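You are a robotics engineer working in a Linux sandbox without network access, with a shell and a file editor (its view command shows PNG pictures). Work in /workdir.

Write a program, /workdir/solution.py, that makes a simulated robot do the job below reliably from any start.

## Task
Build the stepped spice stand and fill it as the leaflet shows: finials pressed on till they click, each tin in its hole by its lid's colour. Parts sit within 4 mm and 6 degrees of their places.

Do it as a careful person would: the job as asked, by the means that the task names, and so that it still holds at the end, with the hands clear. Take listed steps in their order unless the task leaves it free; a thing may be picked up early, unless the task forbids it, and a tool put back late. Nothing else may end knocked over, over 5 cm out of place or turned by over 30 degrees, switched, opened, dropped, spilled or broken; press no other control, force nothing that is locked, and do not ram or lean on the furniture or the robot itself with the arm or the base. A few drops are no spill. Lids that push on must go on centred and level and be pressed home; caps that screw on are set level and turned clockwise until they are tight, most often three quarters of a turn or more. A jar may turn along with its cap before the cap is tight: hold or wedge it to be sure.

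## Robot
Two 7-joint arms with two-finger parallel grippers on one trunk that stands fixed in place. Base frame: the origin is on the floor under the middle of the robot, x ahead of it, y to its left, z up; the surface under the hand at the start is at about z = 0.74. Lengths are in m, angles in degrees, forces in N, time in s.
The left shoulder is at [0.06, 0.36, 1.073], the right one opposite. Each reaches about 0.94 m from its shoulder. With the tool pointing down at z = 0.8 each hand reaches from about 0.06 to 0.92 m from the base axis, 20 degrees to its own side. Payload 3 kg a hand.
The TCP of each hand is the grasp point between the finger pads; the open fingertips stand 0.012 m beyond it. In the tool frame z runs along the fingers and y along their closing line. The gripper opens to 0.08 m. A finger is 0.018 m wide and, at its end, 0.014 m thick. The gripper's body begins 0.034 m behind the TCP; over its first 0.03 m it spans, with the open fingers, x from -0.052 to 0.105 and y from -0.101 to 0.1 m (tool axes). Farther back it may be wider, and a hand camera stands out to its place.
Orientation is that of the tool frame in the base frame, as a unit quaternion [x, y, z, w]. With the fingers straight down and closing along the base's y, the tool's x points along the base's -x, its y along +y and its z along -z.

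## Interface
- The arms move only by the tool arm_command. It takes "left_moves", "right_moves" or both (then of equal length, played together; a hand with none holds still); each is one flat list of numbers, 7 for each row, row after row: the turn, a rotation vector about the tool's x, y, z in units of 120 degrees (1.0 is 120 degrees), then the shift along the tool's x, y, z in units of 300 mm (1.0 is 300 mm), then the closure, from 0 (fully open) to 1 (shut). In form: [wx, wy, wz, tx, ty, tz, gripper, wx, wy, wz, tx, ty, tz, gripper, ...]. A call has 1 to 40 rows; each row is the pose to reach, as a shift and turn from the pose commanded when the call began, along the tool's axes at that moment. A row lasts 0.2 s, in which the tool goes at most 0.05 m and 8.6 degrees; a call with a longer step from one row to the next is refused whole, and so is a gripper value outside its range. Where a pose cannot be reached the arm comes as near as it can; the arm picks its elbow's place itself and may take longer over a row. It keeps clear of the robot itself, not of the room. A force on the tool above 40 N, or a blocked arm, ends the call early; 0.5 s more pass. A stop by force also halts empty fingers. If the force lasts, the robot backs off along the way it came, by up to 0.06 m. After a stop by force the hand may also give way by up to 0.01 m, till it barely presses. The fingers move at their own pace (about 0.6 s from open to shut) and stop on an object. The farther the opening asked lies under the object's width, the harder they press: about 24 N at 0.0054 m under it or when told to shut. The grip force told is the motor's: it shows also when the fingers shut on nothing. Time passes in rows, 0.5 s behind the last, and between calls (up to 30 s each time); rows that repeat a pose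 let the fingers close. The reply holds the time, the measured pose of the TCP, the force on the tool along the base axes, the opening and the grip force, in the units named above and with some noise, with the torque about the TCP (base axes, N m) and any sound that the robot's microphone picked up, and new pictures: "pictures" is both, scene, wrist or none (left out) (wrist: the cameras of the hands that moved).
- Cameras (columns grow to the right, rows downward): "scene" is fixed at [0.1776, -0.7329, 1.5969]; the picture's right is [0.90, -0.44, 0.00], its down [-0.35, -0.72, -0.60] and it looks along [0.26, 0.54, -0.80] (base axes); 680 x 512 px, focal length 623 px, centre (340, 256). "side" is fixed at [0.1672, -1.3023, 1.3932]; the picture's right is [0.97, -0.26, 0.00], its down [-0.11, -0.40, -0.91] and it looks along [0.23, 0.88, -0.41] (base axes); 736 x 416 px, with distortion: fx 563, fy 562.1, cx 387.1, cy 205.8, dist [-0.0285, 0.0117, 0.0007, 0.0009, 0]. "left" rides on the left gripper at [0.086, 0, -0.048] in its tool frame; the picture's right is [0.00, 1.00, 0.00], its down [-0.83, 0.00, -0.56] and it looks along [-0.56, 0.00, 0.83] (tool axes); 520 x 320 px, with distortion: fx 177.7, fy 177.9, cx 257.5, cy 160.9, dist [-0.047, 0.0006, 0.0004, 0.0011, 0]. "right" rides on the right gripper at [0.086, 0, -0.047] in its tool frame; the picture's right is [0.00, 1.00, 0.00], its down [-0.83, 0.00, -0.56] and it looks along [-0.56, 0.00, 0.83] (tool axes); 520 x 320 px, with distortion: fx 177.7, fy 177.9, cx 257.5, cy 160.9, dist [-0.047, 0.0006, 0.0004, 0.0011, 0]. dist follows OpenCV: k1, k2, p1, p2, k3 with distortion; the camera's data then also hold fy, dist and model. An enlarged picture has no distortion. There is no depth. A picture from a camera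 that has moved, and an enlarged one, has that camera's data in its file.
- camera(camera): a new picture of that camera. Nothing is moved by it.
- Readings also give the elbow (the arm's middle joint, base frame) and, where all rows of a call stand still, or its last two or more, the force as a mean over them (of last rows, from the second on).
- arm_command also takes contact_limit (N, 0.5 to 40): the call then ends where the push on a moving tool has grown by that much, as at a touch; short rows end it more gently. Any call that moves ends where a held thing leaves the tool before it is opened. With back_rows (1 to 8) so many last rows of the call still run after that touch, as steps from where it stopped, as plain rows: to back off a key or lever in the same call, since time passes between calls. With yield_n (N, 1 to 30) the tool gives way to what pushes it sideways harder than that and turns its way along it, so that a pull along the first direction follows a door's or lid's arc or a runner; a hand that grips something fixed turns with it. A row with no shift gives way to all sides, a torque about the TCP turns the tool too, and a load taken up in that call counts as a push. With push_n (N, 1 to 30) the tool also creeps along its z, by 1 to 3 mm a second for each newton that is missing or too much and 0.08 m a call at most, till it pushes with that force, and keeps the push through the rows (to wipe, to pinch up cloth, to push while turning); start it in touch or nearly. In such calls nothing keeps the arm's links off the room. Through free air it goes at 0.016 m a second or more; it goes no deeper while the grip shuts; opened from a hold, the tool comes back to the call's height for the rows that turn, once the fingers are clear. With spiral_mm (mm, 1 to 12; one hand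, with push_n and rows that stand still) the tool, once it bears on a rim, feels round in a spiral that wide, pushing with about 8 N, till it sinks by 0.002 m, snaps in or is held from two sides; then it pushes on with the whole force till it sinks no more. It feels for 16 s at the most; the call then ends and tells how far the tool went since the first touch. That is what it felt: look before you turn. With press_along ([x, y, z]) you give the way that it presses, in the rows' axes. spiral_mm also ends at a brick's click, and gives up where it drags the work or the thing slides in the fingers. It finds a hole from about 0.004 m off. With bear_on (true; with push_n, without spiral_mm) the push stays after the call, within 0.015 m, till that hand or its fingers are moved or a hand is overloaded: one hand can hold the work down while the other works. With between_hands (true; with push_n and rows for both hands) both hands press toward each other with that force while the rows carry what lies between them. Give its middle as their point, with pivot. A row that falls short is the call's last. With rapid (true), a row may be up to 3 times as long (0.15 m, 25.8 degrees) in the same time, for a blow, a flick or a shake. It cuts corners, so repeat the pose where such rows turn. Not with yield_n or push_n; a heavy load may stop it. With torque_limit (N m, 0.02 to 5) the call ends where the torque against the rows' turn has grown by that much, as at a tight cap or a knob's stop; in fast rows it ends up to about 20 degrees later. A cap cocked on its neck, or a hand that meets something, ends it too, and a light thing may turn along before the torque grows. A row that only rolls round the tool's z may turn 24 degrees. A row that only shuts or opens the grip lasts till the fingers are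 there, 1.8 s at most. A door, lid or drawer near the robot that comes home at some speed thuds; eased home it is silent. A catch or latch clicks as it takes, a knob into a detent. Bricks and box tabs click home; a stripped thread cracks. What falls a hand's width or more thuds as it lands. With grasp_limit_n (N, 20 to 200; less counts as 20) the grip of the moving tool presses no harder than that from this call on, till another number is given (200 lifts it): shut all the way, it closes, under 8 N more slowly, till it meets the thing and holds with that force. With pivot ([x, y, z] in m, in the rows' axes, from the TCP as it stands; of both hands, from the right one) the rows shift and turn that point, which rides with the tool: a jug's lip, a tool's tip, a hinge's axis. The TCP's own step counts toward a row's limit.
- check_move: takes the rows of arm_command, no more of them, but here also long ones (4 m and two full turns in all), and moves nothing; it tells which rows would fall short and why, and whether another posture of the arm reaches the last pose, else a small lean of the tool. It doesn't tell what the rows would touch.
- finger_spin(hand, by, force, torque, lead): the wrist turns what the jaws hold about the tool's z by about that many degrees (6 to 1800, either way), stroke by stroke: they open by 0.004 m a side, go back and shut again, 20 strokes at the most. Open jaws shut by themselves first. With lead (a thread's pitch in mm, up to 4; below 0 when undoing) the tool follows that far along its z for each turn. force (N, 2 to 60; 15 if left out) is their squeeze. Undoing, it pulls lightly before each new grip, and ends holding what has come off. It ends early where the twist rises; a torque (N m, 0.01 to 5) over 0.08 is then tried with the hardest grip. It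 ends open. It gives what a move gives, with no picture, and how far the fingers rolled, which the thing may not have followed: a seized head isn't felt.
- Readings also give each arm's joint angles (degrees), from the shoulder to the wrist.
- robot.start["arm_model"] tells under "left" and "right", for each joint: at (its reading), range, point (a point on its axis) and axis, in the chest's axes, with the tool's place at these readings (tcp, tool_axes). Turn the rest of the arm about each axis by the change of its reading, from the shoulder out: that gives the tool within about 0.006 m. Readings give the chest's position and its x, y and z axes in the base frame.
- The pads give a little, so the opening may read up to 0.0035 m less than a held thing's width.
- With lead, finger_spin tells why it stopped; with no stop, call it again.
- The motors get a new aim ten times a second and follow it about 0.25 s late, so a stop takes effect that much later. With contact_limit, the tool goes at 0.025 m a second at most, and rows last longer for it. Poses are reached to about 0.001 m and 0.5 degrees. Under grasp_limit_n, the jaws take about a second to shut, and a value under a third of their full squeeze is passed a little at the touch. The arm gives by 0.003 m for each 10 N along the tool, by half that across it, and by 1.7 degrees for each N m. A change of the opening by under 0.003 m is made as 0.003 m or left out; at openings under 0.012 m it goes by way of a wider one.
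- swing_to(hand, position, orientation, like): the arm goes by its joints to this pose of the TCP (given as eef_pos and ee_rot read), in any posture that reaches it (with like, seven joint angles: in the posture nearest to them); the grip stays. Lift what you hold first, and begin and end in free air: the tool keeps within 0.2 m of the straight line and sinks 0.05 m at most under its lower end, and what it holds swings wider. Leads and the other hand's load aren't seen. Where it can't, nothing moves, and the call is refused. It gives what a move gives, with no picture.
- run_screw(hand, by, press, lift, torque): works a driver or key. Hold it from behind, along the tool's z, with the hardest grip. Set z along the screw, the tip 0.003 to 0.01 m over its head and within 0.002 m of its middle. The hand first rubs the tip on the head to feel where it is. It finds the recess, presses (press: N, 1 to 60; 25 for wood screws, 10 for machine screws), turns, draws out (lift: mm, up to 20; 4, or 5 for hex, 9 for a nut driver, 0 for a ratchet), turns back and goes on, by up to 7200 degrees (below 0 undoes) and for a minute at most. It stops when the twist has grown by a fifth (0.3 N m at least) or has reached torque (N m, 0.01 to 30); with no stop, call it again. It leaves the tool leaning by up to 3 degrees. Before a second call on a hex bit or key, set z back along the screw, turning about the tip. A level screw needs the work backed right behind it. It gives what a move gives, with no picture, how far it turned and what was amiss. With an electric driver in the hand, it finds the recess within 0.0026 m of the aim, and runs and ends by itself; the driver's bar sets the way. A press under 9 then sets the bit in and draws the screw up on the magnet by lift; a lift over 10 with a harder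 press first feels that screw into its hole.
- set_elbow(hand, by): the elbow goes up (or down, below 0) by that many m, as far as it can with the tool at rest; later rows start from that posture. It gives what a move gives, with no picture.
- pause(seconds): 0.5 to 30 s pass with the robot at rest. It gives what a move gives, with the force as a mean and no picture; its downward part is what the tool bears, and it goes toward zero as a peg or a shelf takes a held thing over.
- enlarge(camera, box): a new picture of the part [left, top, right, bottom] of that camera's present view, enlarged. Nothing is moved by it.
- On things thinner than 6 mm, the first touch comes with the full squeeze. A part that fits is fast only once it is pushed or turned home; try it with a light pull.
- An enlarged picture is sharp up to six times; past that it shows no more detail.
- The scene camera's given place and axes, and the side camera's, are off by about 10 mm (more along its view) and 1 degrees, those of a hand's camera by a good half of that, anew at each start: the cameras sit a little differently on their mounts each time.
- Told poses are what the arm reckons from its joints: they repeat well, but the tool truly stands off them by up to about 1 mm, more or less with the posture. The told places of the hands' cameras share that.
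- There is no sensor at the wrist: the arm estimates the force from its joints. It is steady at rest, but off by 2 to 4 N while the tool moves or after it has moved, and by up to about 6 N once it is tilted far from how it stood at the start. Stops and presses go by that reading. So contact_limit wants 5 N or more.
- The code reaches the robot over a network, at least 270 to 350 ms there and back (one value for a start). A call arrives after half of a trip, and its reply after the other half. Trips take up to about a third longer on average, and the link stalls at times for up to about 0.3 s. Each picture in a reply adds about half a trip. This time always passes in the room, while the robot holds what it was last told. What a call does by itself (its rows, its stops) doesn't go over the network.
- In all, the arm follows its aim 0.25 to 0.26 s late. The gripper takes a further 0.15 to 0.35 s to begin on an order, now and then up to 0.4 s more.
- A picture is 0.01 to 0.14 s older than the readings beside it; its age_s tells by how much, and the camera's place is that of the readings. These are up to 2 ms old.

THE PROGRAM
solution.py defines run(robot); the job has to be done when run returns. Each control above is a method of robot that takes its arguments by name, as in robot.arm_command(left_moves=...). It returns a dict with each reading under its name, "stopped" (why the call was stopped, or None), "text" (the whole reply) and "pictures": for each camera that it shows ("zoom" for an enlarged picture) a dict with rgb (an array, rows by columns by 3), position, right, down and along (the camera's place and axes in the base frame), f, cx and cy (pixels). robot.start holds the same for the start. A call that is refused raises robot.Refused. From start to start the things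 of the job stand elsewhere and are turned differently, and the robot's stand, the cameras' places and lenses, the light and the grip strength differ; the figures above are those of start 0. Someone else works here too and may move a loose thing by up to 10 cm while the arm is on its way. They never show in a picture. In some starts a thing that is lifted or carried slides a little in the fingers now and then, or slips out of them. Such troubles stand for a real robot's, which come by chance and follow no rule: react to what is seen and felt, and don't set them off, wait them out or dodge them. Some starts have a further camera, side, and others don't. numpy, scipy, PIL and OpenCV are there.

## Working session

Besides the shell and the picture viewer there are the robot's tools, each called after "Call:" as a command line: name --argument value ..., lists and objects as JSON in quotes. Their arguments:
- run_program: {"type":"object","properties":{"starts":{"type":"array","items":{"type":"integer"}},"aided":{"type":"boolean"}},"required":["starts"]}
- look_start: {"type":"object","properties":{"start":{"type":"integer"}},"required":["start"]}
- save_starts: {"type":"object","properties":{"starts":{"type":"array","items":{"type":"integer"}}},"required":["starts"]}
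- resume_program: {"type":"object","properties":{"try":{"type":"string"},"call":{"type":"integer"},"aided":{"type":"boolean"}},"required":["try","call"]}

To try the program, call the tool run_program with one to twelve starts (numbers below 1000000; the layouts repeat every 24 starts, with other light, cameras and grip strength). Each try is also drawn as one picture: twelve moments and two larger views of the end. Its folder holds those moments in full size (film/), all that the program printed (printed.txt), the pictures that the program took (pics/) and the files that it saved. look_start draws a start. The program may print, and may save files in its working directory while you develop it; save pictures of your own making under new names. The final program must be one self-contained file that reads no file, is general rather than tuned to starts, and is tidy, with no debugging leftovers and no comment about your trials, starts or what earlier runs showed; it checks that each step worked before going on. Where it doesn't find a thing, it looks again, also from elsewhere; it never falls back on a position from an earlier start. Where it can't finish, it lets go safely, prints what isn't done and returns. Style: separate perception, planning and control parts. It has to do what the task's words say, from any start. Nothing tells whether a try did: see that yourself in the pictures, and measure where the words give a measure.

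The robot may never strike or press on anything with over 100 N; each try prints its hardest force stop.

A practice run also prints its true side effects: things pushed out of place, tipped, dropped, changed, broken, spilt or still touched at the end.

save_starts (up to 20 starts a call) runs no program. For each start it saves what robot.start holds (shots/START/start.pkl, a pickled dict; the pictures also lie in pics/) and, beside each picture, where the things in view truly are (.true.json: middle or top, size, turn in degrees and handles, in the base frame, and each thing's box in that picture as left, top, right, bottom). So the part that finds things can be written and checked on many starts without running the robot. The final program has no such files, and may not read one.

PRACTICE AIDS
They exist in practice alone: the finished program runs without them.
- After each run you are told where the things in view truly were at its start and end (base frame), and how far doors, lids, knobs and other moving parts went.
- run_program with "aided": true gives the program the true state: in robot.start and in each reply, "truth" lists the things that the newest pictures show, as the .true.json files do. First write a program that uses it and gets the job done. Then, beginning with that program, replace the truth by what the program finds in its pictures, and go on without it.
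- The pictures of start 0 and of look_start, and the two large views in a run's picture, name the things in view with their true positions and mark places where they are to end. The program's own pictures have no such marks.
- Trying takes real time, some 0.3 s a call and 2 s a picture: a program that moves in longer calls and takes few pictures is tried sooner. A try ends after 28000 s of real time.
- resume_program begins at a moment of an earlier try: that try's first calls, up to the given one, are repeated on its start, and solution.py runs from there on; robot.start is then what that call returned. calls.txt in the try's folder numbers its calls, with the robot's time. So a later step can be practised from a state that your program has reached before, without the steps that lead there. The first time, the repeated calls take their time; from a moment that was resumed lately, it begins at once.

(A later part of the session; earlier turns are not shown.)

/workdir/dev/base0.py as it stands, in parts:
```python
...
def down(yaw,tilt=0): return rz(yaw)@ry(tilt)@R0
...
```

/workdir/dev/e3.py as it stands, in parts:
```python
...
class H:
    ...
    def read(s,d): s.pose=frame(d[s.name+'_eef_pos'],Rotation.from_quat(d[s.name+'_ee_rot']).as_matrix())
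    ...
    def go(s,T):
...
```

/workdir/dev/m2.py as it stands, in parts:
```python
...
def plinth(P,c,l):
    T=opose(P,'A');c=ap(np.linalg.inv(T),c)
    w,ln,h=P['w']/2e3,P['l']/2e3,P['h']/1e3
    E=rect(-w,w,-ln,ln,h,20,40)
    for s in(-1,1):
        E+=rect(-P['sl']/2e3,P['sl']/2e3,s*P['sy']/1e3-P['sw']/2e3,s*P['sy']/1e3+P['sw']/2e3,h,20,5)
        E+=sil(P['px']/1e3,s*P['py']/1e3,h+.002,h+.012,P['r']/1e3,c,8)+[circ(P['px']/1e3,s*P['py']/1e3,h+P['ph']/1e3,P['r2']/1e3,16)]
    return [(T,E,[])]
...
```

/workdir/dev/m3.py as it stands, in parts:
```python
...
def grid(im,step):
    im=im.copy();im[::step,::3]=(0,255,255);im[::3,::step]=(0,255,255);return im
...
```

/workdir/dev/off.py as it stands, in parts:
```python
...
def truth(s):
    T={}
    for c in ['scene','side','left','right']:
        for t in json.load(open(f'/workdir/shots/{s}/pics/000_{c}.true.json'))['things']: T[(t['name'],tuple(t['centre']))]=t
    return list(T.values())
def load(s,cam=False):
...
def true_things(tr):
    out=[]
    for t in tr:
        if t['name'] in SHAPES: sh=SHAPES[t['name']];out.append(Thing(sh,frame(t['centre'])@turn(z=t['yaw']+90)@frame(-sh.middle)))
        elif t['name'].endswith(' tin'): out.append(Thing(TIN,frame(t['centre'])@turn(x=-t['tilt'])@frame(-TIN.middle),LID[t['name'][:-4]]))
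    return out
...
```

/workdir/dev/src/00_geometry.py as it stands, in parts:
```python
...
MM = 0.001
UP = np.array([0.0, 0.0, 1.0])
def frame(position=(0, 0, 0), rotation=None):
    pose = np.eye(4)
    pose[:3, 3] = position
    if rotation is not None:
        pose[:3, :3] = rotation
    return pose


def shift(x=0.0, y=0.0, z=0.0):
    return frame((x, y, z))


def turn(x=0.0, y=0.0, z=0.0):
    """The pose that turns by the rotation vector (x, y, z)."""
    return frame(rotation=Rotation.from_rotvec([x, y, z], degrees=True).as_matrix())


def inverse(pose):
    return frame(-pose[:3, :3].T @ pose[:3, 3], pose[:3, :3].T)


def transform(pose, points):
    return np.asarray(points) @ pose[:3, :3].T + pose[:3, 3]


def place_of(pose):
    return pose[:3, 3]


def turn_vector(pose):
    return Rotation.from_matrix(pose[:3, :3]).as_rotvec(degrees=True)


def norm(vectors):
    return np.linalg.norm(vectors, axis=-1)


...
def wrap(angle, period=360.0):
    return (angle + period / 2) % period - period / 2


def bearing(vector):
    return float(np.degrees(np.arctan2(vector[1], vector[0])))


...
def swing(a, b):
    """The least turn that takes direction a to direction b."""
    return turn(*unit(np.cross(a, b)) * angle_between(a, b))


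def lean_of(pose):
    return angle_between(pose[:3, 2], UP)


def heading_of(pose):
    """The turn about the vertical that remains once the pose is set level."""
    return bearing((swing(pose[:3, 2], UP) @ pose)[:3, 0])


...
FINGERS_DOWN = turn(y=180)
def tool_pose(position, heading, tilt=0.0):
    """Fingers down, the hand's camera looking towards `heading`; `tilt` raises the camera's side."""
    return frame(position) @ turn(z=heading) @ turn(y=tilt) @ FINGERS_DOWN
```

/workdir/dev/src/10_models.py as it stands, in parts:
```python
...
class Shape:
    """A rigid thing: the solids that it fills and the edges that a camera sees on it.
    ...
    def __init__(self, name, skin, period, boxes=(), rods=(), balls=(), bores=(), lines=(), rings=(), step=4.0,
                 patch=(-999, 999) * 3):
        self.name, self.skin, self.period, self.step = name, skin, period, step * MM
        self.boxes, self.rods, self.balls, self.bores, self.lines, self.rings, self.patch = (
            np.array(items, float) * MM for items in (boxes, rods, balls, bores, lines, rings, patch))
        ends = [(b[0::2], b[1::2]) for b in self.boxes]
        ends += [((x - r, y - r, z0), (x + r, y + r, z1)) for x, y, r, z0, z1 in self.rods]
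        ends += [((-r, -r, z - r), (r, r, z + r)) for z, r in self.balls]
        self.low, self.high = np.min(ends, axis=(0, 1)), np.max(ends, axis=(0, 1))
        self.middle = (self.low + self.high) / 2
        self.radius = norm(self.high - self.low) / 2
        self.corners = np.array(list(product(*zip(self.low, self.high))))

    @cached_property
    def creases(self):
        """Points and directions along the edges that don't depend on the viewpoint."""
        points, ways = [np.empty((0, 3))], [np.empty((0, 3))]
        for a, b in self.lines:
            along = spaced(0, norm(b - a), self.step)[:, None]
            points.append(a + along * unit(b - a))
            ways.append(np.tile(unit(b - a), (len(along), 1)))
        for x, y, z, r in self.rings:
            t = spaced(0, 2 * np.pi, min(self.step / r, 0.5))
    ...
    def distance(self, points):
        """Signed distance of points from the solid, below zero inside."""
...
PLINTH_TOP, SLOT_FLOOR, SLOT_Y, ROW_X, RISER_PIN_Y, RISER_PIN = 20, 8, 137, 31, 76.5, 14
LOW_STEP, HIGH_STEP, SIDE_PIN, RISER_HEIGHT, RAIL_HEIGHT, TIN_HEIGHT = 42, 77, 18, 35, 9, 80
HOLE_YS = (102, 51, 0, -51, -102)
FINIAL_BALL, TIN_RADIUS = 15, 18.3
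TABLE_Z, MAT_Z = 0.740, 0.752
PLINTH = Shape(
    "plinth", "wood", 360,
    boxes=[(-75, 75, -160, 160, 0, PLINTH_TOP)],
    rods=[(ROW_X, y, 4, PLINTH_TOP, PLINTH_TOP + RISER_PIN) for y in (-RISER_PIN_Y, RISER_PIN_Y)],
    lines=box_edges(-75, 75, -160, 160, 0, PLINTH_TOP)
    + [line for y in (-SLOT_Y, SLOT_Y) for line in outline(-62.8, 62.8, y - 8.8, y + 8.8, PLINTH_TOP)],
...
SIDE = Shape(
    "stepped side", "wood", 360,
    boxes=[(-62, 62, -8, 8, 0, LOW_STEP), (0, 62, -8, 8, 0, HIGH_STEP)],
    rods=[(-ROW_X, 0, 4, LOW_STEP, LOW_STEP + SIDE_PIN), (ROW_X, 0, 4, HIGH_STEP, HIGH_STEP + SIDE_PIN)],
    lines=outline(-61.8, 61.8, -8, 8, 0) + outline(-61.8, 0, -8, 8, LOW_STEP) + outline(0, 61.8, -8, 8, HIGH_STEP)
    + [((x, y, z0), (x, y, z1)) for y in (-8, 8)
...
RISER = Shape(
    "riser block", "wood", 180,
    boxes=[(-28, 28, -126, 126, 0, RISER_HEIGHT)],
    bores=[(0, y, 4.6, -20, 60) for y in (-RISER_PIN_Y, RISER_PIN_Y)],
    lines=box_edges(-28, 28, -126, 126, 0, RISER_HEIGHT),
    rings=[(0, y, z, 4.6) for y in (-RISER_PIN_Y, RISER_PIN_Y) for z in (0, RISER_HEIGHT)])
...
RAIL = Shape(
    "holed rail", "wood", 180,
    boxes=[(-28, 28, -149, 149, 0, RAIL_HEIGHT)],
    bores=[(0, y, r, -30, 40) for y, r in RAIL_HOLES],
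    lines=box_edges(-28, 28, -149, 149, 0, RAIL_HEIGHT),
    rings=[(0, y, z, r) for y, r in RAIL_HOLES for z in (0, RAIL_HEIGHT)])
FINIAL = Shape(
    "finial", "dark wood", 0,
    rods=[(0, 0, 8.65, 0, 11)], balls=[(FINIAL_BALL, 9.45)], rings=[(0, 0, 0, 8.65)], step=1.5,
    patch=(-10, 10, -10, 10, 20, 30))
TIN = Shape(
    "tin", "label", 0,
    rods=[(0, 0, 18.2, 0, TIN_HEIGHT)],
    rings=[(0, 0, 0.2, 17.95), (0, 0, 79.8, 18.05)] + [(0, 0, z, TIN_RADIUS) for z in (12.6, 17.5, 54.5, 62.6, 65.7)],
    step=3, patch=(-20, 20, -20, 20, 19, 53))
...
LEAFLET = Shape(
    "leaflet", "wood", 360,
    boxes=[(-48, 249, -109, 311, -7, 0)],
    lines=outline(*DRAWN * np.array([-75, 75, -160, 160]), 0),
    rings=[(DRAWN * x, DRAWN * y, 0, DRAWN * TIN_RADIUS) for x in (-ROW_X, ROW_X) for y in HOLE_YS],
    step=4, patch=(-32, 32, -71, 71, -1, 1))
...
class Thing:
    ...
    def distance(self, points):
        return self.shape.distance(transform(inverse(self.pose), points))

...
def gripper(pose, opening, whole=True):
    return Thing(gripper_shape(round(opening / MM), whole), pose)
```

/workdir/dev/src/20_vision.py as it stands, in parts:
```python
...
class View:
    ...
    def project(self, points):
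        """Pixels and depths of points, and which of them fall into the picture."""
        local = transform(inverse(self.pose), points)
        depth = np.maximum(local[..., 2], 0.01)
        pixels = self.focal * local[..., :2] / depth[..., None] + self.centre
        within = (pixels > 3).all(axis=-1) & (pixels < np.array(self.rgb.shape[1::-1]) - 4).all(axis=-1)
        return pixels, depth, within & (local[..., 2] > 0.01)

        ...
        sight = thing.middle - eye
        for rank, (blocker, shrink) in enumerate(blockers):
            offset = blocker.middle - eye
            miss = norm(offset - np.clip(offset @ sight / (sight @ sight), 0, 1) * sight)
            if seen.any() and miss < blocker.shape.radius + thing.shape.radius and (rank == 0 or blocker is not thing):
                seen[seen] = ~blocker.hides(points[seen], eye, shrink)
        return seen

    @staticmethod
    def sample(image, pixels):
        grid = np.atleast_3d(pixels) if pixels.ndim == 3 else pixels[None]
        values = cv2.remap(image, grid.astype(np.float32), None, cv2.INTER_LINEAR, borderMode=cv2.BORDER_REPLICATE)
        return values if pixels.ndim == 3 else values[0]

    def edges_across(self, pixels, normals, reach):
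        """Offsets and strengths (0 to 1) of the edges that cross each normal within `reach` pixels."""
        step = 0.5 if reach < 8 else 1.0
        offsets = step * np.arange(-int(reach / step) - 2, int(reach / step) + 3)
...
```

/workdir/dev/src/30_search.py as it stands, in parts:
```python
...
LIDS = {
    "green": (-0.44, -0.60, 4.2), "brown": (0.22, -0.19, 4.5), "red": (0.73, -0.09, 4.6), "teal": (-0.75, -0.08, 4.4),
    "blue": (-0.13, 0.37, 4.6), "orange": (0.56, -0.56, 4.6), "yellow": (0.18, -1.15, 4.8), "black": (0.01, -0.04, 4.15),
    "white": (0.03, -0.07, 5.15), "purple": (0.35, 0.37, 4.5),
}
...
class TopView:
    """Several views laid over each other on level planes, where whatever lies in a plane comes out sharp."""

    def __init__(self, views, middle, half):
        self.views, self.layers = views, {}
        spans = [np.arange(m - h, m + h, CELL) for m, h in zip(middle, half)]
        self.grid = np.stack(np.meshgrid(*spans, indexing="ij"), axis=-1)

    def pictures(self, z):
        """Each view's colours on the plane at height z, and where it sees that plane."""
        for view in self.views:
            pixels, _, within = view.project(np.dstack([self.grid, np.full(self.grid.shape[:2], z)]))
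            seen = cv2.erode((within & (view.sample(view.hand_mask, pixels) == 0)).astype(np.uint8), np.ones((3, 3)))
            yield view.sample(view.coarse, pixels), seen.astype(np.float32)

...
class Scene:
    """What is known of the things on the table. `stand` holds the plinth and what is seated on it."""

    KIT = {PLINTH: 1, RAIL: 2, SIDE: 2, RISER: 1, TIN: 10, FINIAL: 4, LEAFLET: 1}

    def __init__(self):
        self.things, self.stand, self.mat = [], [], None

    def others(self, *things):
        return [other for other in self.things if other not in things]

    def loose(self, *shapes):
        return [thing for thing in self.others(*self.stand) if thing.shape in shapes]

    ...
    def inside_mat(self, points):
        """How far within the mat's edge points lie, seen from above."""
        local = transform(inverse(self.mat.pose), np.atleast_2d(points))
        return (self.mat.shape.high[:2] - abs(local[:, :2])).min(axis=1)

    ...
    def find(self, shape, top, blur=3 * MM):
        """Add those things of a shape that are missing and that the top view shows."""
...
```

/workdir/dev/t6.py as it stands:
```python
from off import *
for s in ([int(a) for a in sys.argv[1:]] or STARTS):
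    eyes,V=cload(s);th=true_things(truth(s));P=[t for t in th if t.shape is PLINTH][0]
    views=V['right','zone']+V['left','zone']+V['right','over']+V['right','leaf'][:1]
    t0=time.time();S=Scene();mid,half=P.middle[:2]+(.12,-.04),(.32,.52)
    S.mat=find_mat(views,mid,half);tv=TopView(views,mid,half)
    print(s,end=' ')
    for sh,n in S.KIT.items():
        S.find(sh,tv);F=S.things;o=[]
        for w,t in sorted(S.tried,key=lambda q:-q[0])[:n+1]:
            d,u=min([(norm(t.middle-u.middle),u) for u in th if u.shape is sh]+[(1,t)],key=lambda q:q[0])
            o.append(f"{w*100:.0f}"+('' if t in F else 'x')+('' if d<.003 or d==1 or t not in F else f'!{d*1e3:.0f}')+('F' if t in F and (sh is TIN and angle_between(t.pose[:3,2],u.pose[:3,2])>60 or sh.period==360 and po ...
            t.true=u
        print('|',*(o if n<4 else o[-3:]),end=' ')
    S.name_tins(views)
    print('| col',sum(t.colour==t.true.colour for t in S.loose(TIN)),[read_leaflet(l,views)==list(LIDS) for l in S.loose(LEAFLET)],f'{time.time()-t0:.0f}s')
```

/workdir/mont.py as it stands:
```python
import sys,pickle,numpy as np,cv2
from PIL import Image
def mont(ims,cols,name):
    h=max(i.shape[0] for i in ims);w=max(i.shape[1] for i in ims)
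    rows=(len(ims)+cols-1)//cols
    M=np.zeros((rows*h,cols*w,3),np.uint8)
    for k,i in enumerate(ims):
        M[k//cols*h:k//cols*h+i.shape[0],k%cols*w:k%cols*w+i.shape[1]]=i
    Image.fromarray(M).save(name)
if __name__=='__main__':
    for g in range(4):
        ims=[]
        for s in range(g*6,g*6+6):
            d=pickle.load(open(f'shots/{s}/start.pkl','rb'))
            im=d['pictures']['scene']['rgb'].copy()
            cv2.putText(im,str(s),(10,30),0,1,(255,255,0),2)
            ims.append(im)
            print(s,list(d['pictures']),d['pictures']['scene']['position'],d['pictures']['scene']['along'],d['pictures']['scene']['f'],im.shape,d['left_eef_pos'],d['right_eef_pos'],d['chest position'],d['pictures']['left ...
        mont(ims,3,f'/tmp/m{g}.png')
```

```bash
cd /workdir/dev; python3 - <<'E'
p='/workdir/dev/src/20_vision.py';s=open(p).read()
a=s.index('''    @cached_property
    def hand_mask''');b=s.index('''    @cached_property
    def slopes''')
s=s[:a]+s[b:]
s=s.replace('''    @staticmethod
    def sample(''','''    def mask(self, things):
        """The pixels that the hand and the things' boxes cover."""
        mask = np.zeros(self.rgb.shape[:2], np.uint8)
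        for thing in [self.gripper, *things]:
            for box in thing.shape.boxes:
                corners = np.array(list(product(*(box.reshape(3, 2) + (-2 * MM, 2 * MM)))))
                pixels = self.project(transform(thing.pose, corners))[0]
                cv2.fillConvexPoly(mask, cv2.convexHull(pixels.round().astype(np.int32)), 255)
        return mask

    @staticmethod
    def sample(''')
open(p,'w').write(s)
p='/workdir/dev/src/30_search.py';s=open(p).read()
s=s.replace('''    def __init__(self, views, middle, half):
        self.views, self.layers = views, {}
''','''    def __init__(self, views, middle, half, ignored=()):
        self.views, self.masks, self.layers = views, [view.mask(ignored) for view in views], {}
''')
s=s.replace('''        for view in self.views:
            pixels, _, within = view.project(np.dstack([self.grid, np.full(self.grid.shape[:2], z)]))
            seen = cv2.erode((within & (view.sample(view.hand_mask, pixels) == 0)).astype(np.uint8), np.ones((3, 3)))
''','''        for view, mask in zip(self.views, self.masks):
            pixels, _, within = view.project(np.dstack([self.grid, np.full(self.grid.shape[:2], z)]))
            seen = cv2.erode((within & (view.sample(mask, pixels) == 0)).astype(np.uint8), np.ones((3, 3)))
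''')
s=s.replace("KIT = {PLINTH: 1, RAIL: 2, SIDE: 2, RISER: 1, TIN: 10, FINIAL: 4, LEAFLET: 1}","KIT = {PLINTH: 1, LEAFLET: 1, RAIL: 2, SIDE: 2, RISER: 1, TIN: 10, FINIAL: 4}")
open(p,'w').write(s)
p='t6.py';s=open(p).read()
s=s.replace("S.find(sh,tv);","tv=TopView(views,mid,half,S.loose(LEAFLET)) if sh is RAIL else tv;S.find(sh,tv);")
open(p,'w').write(s)
E
python3 t6.py 4 5 9 14 15 17
cat > src/40_planning.py <<'E'


# ======================================================================================
# Planning: the stand's places, grips, clearance and routes
# ======================================================================================

@dataclass(eq=False)
class Seat:
    """A part's place in the stand.

    entry: how far above that place the part meets its guide; fall: how far above it the part may be let go;
    guides: the seats whose parts guide it, each with the point where; thing: the part, once it sits there.
    """
    name: str
    shape: Shape
    point: tuple
    entry: float
    fall: float = 0.0
    guides: tuple = ()
    colour: str = ""
    thing: Thing = None

    @property
    def pose(self):
        return frame(np.array(self.point) * MM)

    def goal(self, plinth):
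        """Where the part has to go, by the poses in which its guides truly stand."""
        if not self.guides:
            return plinth.pose @ self.pose
        planned = np.array([point for _, point in self.guides]) * MM
        found = np.array([transform(inverse(plinth.pose) @ seat.facing(plinth) @ inverse(seat.pose), point)
                          for (seat, _), point in zip(self.guides, planned)])
        skew = wrap(bearing(found[-1] - found[0]) - bearing(planned[-1] - planned[0]))
        return plinth.pose @ self.pose @ shift(*(found - planned).mean(axis=0)[:2]) @ turn(z=skew)

    def facing(self, plinth):
        """The seated part's pose, of all that look alike the one that faces as the plinth does."""
        return nearest_alike(self.thing.pose, self.shape, plinth.pose)


def nearest_alike(pose, shape, model):
    """`pose`, turned about its own z as near to `model` as the shape's symmetry allows."""
    twist = heading_of(inverse(pose) @ model)
    return pose @ turn(z=twist - wrap(twist, shape.period) if shape.period else twist)


def stand_seats(colours):
    """All places in the leaflet's order; `colours` are the lids' of the back row and then of the front row."""
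    ends = {"left": SLOT_Y, "right": -SLOT_Y}
    rows = {"front": (-ROW_X, SLOT_FLOOR + LOW_STEP, PLINTH_TOP), "back": (ROW_X, SLOT_FLOOR + HIGH_STEP, PLINTH_TOP + RISER_HEIGHT)}
    sides = {end: Seat(f"{end} side", SIDE, (0, y, SLOT_FLOOR), (PLINTH_TOP - SLOT_FLOOR) * MM) for end, y in ends.items()}
    riser = Seat("riser", RISER, (ROW_X, 0, PLINTH_TOP), RISER_PIN * MM)
    pins = {(row, end): (sides[end], (x, y, z + SIDE_PIN)) for row, (x, z, _) in rows.items() for end, y in ends.items()}
    rails = {row: Seat(f"{row} rail", RAIL, (x, 0, z), SIDE_PIN * MM, 6 * MM, tuple(pins[row, end] for end in ends))
             for row, (x, z, _) in rows.items()}
    finials = [Seat(f"{row} {end} finial", FINIAL, (x, y, z + RAIL_HEIGHT), (SIDE_PIN - RAIL_HEIGHT) * MM, 0, (pins[row, end],))
               for row, (x, z, _) in rows.items() for end, y in ends.items()]
    tins = []
    for (row, y), colour in zip(product(("back", "front"), HOLE_YS), colours):
        x, z, floor = rows[row]
        tins.append(Seat(f"{colour} tin", TIN, (x, y, floor), (z + RAIL_HEIGHT - floor) * MM, 12 * MM,
                         ((rails[row], (x, y, z + RAIL_HEIGHT)),), colour))
    return [*sides.values(), riser, *rails.values(), *finials, *tins]


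@dataclass
class Grip:
    """The tool's pose in a thing's frame, the width between the pads, and how wide they open to come and go."""
    pose: np.ndarray
    width: float
    wide: float
    cost: float

    @classmethod
    def at(cls, point, heading, width, gap, cost=0.0, tilt=0.0):
        return cls(tool_pose(np.array(point) * MM, heading, tilt), width * MM, (width + 2 * gap) * MM, cost)


# A rail is taken across its width or by the wall of a hole. The leaning grips are for things that lie.
GRIPS = {
    SIDE: [Grip.at((12, 0, 66), 0, 16, 6), Grip.at((12, 0, 66), 180, 16, 6, 1)]
    + [Grip.at((31, -8 * way, 58), 90 * way, 62, 6, 2, -45) for way in (1, -1)],
    RISER: [Grip.at((0, 0, 23), 90, 56, 7)],
    RAIL: [Grip.at((x, y, 13), 90, width, gap, cost + abs(y) / 25)
           for y in (-51, 0, 51) for x, width, gap, cost in ((0, 56, 6, 0), (22.4, 11.3, 4, 0.5), (-22.4, 11.3, 4, 0.5))],
    FINIAL: [Grip.at((0, 0, FINIAL_BALL), 0, 18.9, 6), Grip.at((-6.5, 0, FINIAL_BALL), 0, 18.9, 6, 2, -45)],
    TIN: [Grip.at((0, 0, 68), 0, 36.6, 6), Grip.at((0, 0, 76), 0, 36.6, 6, 0.5), Grip.at((0, 0, 65), 0, 36.6, 6, 2, -45)],
}
RELEASE_GAP = 3 * MM


class Arm:
    """What one arm can reach, and how its wrist winds on the way."""

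    def __init__(self, name, chest):
        side = 1 if name == "left" else -1
        self.name, self.side, self.shoulder = name, side, np.array(chest) + (0.06, 0.36 * side, 0)

    def stretch(self, pose):
        """How far the wrist stands from the shoulder."""
        wrist = place_of(pose) - 0.207 * pose[:3, 2] - self.shoulder
        along = wrist @ pose[:3, 2]
        return np.hypot(np.sqrt(wrist @ wrist - along ** 2) - 0.088, along)

    def winding(self, pose):
        """How far the last joint stands from the middle of its range."""
        return wrap(heading_of(pose @ FINGERS_DOWN) - bearing(place_of(pose) - self.shoulder) + 45 * self.side)

    def effort(self, pose):
        if self.stretch(pose) > 0.70 or abs(self.winding(pose)) > 140 or lean_of(pose @ FINGERS_DOWN) > 52:
            return np.inf
        return (self.winding(pose) / 130) ** 2 + max(0.0, self.stretch(pose) - 0.66) / 0.02

    def way(self, start, end, stride, twist):
        """Poses from start to end in steps no longer than these, never through the stop of the last joint."""
        def numbers(pose):
            heading = self.winding(pose) + bearing(place_of(pose) - self.shoulder) - 45 * self.side
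            return np.r_[place_of(pose), turn_vector(swing(UP, -pose[:3, 2]))[:2], heading]

        a, b = numbers(start), numbers(end)
        count = 1 + int(max(norm((b - a)[:3]) / stride, norm((b - a)[3:]) / twist))
        return [frame(n[:3]) @ turn(n[3], n[4]) @ turn(z=n[5]) @ FINGERS_DOWN for n in np.linspace(a, b, count + 1)[1:]]


class Clearance:
    """How far a hand, and what it carries, stays from the things and the ground."""

    def __init__(self, scene, *apart):
        self.scene = scene
        self.points = np.vstack([np.empty((0, 3))] + [thing.surface for thing in scene.others(*apart)])

    def from_things(self, body, within=0.02):
        local = transform(inverse(body.pose), self.points)
        near = local[((local > body.shape.low - within) & (local < body.shape.high + within)).all(axis=1)]
        return min(within, body.shape.distance(near).min(initial=within))

    def from_ground(self, body):
        corners = transform(body.pose, body.shape.box_corners)
        on_mat = self.scene.inside_mat(corners) > -5 * MM if self.scene.mat else True
        return (corners[:, 2] - np.where(on_mat, MAT_Z, TABLE_Z)).min()

    def cost(self, arm, tool, opening):
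        """What speaks against the hand standing there; infinite if it can't."""
        hand, effort = gripper(tool, opening), arm.effort(tool)
        if effort == np.inf or self.from_ground(hand) < -MM:
            return np.inf
        gap = self.from_things(hand)
        return effort + 3 * max(0.0, 1 - gap / (9 * MM)) ** 2 if gap > 1.2 * MM else np.inf

    def route(self, arm, start, end, opening, load=None):
        """Corners of a way from start to end: up, across at the lowest height that is free, and down."""
        def at_height(pose, z):
            return shift(z=max(0.0, z - pose[2, 3])) @ pose

        def blocked(tool):
            bodies = [gripper(tool, opening)] + ([Thing(load.thing.shape, tool @ load.pose)] if load else [])
            return any(min(self.from_things(body), self.from_ground(body)) < 12 * MM for body in bodies)

        way = [start] + arm.way(start, end, 15 * MM, 8)
        if not any(blocked(pose) for pose in way):
            return [end]
        height = min(start[2, 3], end[2, 3])
        for pose in way:
            while height < 1.12 and blocked(frame((*place_of(pose)[:2], height), pose[:3, :3])):
                height += 6 * MM
        return [at_height(start, height), at_height(end, height), end]


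def alike_turns(shape):
    return [turn(z=angle) for angle in range(0, 360, shape.period or 15)]


def best_stance(clearance, arm, pose, shape, hold, opening, fall=0.0):
    """The cheapest tool pose, with its cost, that holds a thing as `hold` at `pose` or at most `fall` above it."""
    options = []
    for spin in alike_turns(shape):
        for rise in np.arange(0, fall + 0.1 * MM, 2 * MM):
            tool = shift(z=rise) @ pose @ spin @ hold
            cost = clearance.cost(arm, tool, opening)
            options.append((cost + rise / (8 * MM), tool, rise))
            if cost < arm.effort(tool) + 0.5 or arm.effort(tool) == np.inf:
                break
    return min(options, key=lambda option: option[0])


@dataclass
class Transfer:
    """How an arm takes a thing, and where its tool stands to set it down."""
    cost: float
    arm: Arm
    thing: Thing
    grip: Grip
    take: np.ndarray
    leave: np.ndarray


def plan_transfer(scene, arms, thing, goal, fall=0.0):
    """The best way to bring a thing to a goal in one grip, or None."""
    clearance, plans = Clearance(scene, thing), []
    for arm, grip in product(arms, GRIPS[thing.shape]):
        if not plans or grip.cost < min(plan.cost for plan in plans):
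            cost, take, _ = best_stance(clearance, arm, thing.pose, thing.shape, grip.pose, grip.wide)
            if cost < np.inf:
                more, leave, _ = best_stance(clearance, arm, goal, thing.shape, grip.pose, grip.width + 2 * RELEASE_GAP, fall)
                plans.append(Transfer(grip.cost + cost + more + arm.stretch(take), arm, thing, grip, take, leave))
    return min((plan for plan in plans if plan.cost < np.inf), key=lambda plan: plan.cost, default=None)


def free_spots(scene, thing, near):
    """Upright poses for a thing on free parts of the mat, those nearest to a point first."""
    reach, clearance = norm(thing.shape.high[:2]), Clearance(scene, thing)
    low = clearance.points[::3, :2]
    spans = [np.arange(-half, half, 15 * MM) for half in scene.mat.shape.high[:2]]
    spots = transform(scene.mat.pose, [(x, y, 0) for x, y in product(*spans)])
    spots = [spot for spot in spots[scene.inside_mat(spots) > reach] if norm(low - spot[:2]).min() > reach + 12 * MM]
    heading = turn(z=heading_of(scene.stand[0].pose))
    return [frame(spot) @ heading for spot in sorted(spots, key=lambda spot: norm(spot[:2] - near[:2]))]
E
python3 - <<'E'
p='/workdir/dev/src/10_models.py';s=open(p).read()
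s=s.replace('''        self.corners = np.array(list(product(*zip(self.low, self.high))))
''','''        self.corners = np.array(list(product(*zip(self.low, self.high))))
        self.box_corners = np.array([corner for low, high in ends for corner in product(*zip(low, high))])
''')
open(p,'w').write(s)
E
cat > t10.py <<'E'
from off import *
arms=[Arm(a,(0,0,1.073)) for a in('left','right')]
for s in map(int,sys.argv[1:]):
    th=true_things(truth(s));P=[t for t in th if t.shape is PLINTH][0]
    S=Scene();S.things=th;S.stand=[P];S.mat=Thing(Shape('mat','mat',180,boxes=[(-180,180,-350,350,-12,0)]),P.pose@shift(.088,-.032))
    S.things+=[Thing(FINIAL,P.pose@shift(x,y)) for x in(.14,.22) for y in(-.19,-.25)]+[Thing(LEAFLET,P.pose@shift(.335,-.14,.033)@turn(y=-60))]
    for seat in stand_seats(list(LIDS)):
        t0=time.time();g=seat.goal(P)
        c=[t for t in S.loose(seat.shape) if t.colour==seat.colour];t=c[0]
        p=plan_transfer(S,arms,t,g,seat.fall)
        if p is None or lean_of(t.pose)>45:
            print(' direct',p and p.cost)
            for k,sp in enumerate(free_spots(S,t,t.middle)):
                p=plan_transfer(S,arms,t,sp)
                if p: print('  via',k,place_of(inverse(P.pose)@sp),p.arm.name,round(p.cost,1),round(p.arm.winding(p.take)),round(p.arm.winding(p.leave)));break
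            t.pose=sp;p=plan_transfer(S,arms,t,g,seat.fall)
        C=Clearance(S,t);print(seat.name,p.arm.name,round(p.cost,1),'grip',(place_of(p.grip.pose)*1e3).round(),'hd',*[round(heading_of(x@FINGERS_DOWN)) for x in(p.take,p.leave)],'gap',*[round(1e3*C.from_things(gripper(x,w)),1) for x,w in((p.take,p.grip.wide),(p.leave,p.grip.width+.006))],'rise',round(1e3*(p.leave@inverse(p.grip.pose)-g)[2,3]),f'{time.time()-t0:.1f}s')
        t.pose=g;seat.thing=t;S.stand.append(t)
E
python3 t10.py 14
```

```text
4 | 92 26x | 99 72x | 93 82 67x | 86 81 35x | 88 | 69 61 25x | 87 75 27x | col 10 [True] 21s
5 | 88 41x | 94 72x | 87 78 64x | 85 81 30x | 91 17x | 67 65 31x | 77 76 37x | col 10 [True] 22s
9 | 93 39x | 98 71x | 93 84 66x | 86 82 40x | 90 32x | 74 73 2x | 91 77 38x | col 10 [True] 22s
14 | 89 34x | 95 72x | 90 79 63x | 78 72 35x | 83 20x | 68 65 37x | 71 70 32x | col 10 [True] 21s
15 | 89 37x | 95 68x | 91 78 64x | 79 76 30x | 90 17x | 71 58 27x | 71 69 36x | col 10 [True] 22s
17 | 91 32x | 99 73x | 94 78 69x | 87 84 40x | 87 | 68 54x 29x | 86 85 48x | col 9 [True] 21s
left side right 2.4 grip [12.  0. 66.] hd 1 1 gap 3.2 13.3 rise 0 0.0s
right side right 0.9 grip [12.  0. 66.] hd 1 1 gap 20.0 20.0 rise 0 0.0s
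riser right 1.0 grip [ 0.  0. 23.] hd -45 91 gap 20.0 11.0 rise 0 0.0s
 direct NoneTraceback (most recent call last):
  File "/workdir/dev/t10.py", line 16, in <module>
    t.pose=sp;p=plan_transfer(S,arms,t,g,seat.fall)
           ^^
NameError: name 'sp' is not defined. Did you mean: 'np'?
```

```bash
cd /workdir/dev; cat > /tmp/d.py <<'E'
import sys;sys.argv=['x','14'];sys.path.insert(0,'/workdir/dev')
try: exec(open('/workdir/dev/t10.py').read())
except NameError: pass
C=Clearance(S,t);print(tw(t.pose),tw(g),tw(P.pose))
for gr in GRIPS[RAIL][3:6]:
    for T in(t.pose@gr.pose,g@gr.pose):
        h=gripper(T,gr.wide);print(arms[1].effort(T),C.from_ground(h),C.from_things(h))
E
python3 /tmp/d.py | tail -8
```

```text
 direct None
[668.  -11.  751.5   0.    0.    1. ] [504.005 -13.541 802.      0.      0.      1.   ] [535. -13. 752.   0.   0.   1.]
0.015421071710268432 0.000500000000000056 -0.005416666666666695
0.0038201110429177563 0.051000000000000045 -0.003999999999999993
0.017106691125096028 0.000500000000000056 -0.005416666666666695
0.005187131355111285 0.051000000000000045 -0.003999999999999993
0.013733510810468244 0.000500000000000056 -0.005416666666666695
0.0025930572324414903 0.051000000000000045 0.02
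```

```bash
cd /workdir/dev; python3 - <<'E'
p='/workdir/dev/src/40_planning.py';s=open(p).read()
a=s.index("    RAIL: [Grip.at((x, y, 13)");b=s.index("    FINIAL: [Grip")
s=s[:a]+"    RAIL: [Grip.at((0, y, 13), 0, 68.6, 5.5, abs(y) / 25) for y in (0, -51, 51)],\n"+s[b:]
s=s.replace("# A rail is taken across its width or by the wall of a hole.","# A rail is taken through two of its holes.")
s=s.replace("if norm(low - spot[:2]).min() > reach + 12 * MM]","if norm(low - spot[:2]).min() > reach + 8 * MM]")
open(p,'w').write(s)
E
python3 t10.py 14; python3 t10.py 5 | tail -17
```

```text
left side right 2.4 grip [12.  0. 66.] hd 1 1 gap 3.2 13.3 rise 0 0.0s
right side right 0.9 grip [12.  0. 66.] hd 1 1 gap 20.0 20.0 rise 0 0.0s
riser right 1.0 grip [ 0.  0. 23.] hd -45 91 gap 20.0 11.0 rise 0 0.0s
front rail right 1.7 grip [ 0.  0. 13.] hd -179 1 gap 19.0 20.0 rise 0 0.0s
back rail right 3.2 grip [ 0.  0. 13.] hd 1 1 gap 20.0 20.0 rise 0 0.0s
front left finial right 2.1 grip [ 0.  0. 15.] hd 91 136 gap 10.0 3.0 rise 0 0.2s
front right finial right 1.9 grip [ 0.  0. 15.] hd 61 46 gap 20.0 3.0 rise 0 0.1s
back left finial right 2.0 grip [ 0.  0. 15.] hd 61 91 gap 20.0 3.0 rise 0 0.1s
back right finial right 2.0 grip [ 0.  0. 15.] hd 46 61 gap 20.0 3.0 rise 0 0.1s
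green tin left 0.6 grip [ 0.  0. 68.] hd -30 -74 gap 12.3 17.0 rise 0 0.3s
brown tin left 0.4 grip [ 0.  0. 68.] hd -45 -74 gap 16.3 17.0 rise 0 0.2s
red tin left 0.5 grip [ 0.  0. 68.] hd -60 -74 gap 15.4 17.0 rise 0 0.3s
teal tin left 0.6 grip [ 0.  0. 68.] hd -60 -89 gap 20.0 17.0 rise 0 0.4s
 direct 5.602111853111708
  via 0 [-0.062  0.278  0.   ] left 3.4 131 -1
blue tin left 0.3 grip [ 0.  0. 68.] hd -59 -89 gap 20.0 17.0 rise 0 1.1s
orange tin left 2.0 grip [ 0.  0. 76.] hd -75 -29 gap 14.1 7.0 rise 6 2.8s
 direct None
  via 0 [0.238 0.278 0.   ] left 4.6 131 -52
yellow tin left 3.3 grip [ 0.  0. 76.] hd -59 -44 gap 20.0 5.0 rise 12 2.8s
black tin left 3.1 grip [ 0.  0. 76.] hd -75 -44 gap 12.1 4.8 rise 12 4.0s
white tin left 3.3 grip [ 0.  0. 76.] hd -45 -134 gap 20.0 5.0 rise 12 2.2s
purple tin right 3.0 grip [ 0.  0. 76.] hd 90 46 gap 10.1 2.0 rise 0 4.0s
back rail right 1.3 grip [ 0.  0. 13.] hd -2 -2 gap 20.0 20.0 rise 0 0.0s
front left finial right 2.0 grip [ 0.  0. 15.] hd 88 133 gap 10.0 3.0 rise 0 0.1s
front right finial right 1.8 grip [ 0.  0. 15.] hd 43 43 gap 20.0 3.0 rise 0 0.1s
back left finial right 1.9 grip [ 0.  0. 15.] hd 58 88 gap 20.0 3.0 rise 0 0.1s
back right finial right 1.9 grip [ 0.  0. 15.] hd 43 58 gap 20.0 3.0 rise 0 0.1s
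green tin left 0.6 grip [ 0.  0. 68.] hd -45 -77 gap 12.8 17.0 rise 0 0.6s
 direct None
brown tin right 0.5 grip [ 0.  0. 68.] hd 43 88 gap 20.0 17.0 rise 0 10.6s
 direct None
red tin right 0.5 grip [ 0.  0. 68.] hd 43 73 gap 20.0 17.0 rise 0 10.9s
teal tin left 0.6 grip [ 0.  0. 68.] hd -60 -92 gap 20.0 17.0 rise 0 0.5s
blue tin left 0.3 grip [ 0.  0. 68.] hd -75 -92 gap 20.0 17.0 rise 0 0.5s
orange tin left 2.0 grip [ 0.  0. 76.] hd -75 -32 gap 11.4 7.0 rise 6 2.9s
yellow tin left 3.3 grip [ 0.  0. 76.] hd -45 -47 gap 14.9 5.0 rise 12 2.0s
black tin left 3.0 grip [ 0.  0. 76.] hd -75 -137 gap 20.0 4.8 rise 12 4.2s
white tin left 3.2 grip [ 0.  0. 76.] hd -60 -137 gap 20.0 5.0 rise 12 4.1s
purple tin right 2.9 grip [ 0.  0. 76.] hd 75 43 gap 12.0 2.0 rise 0 3.8s
```

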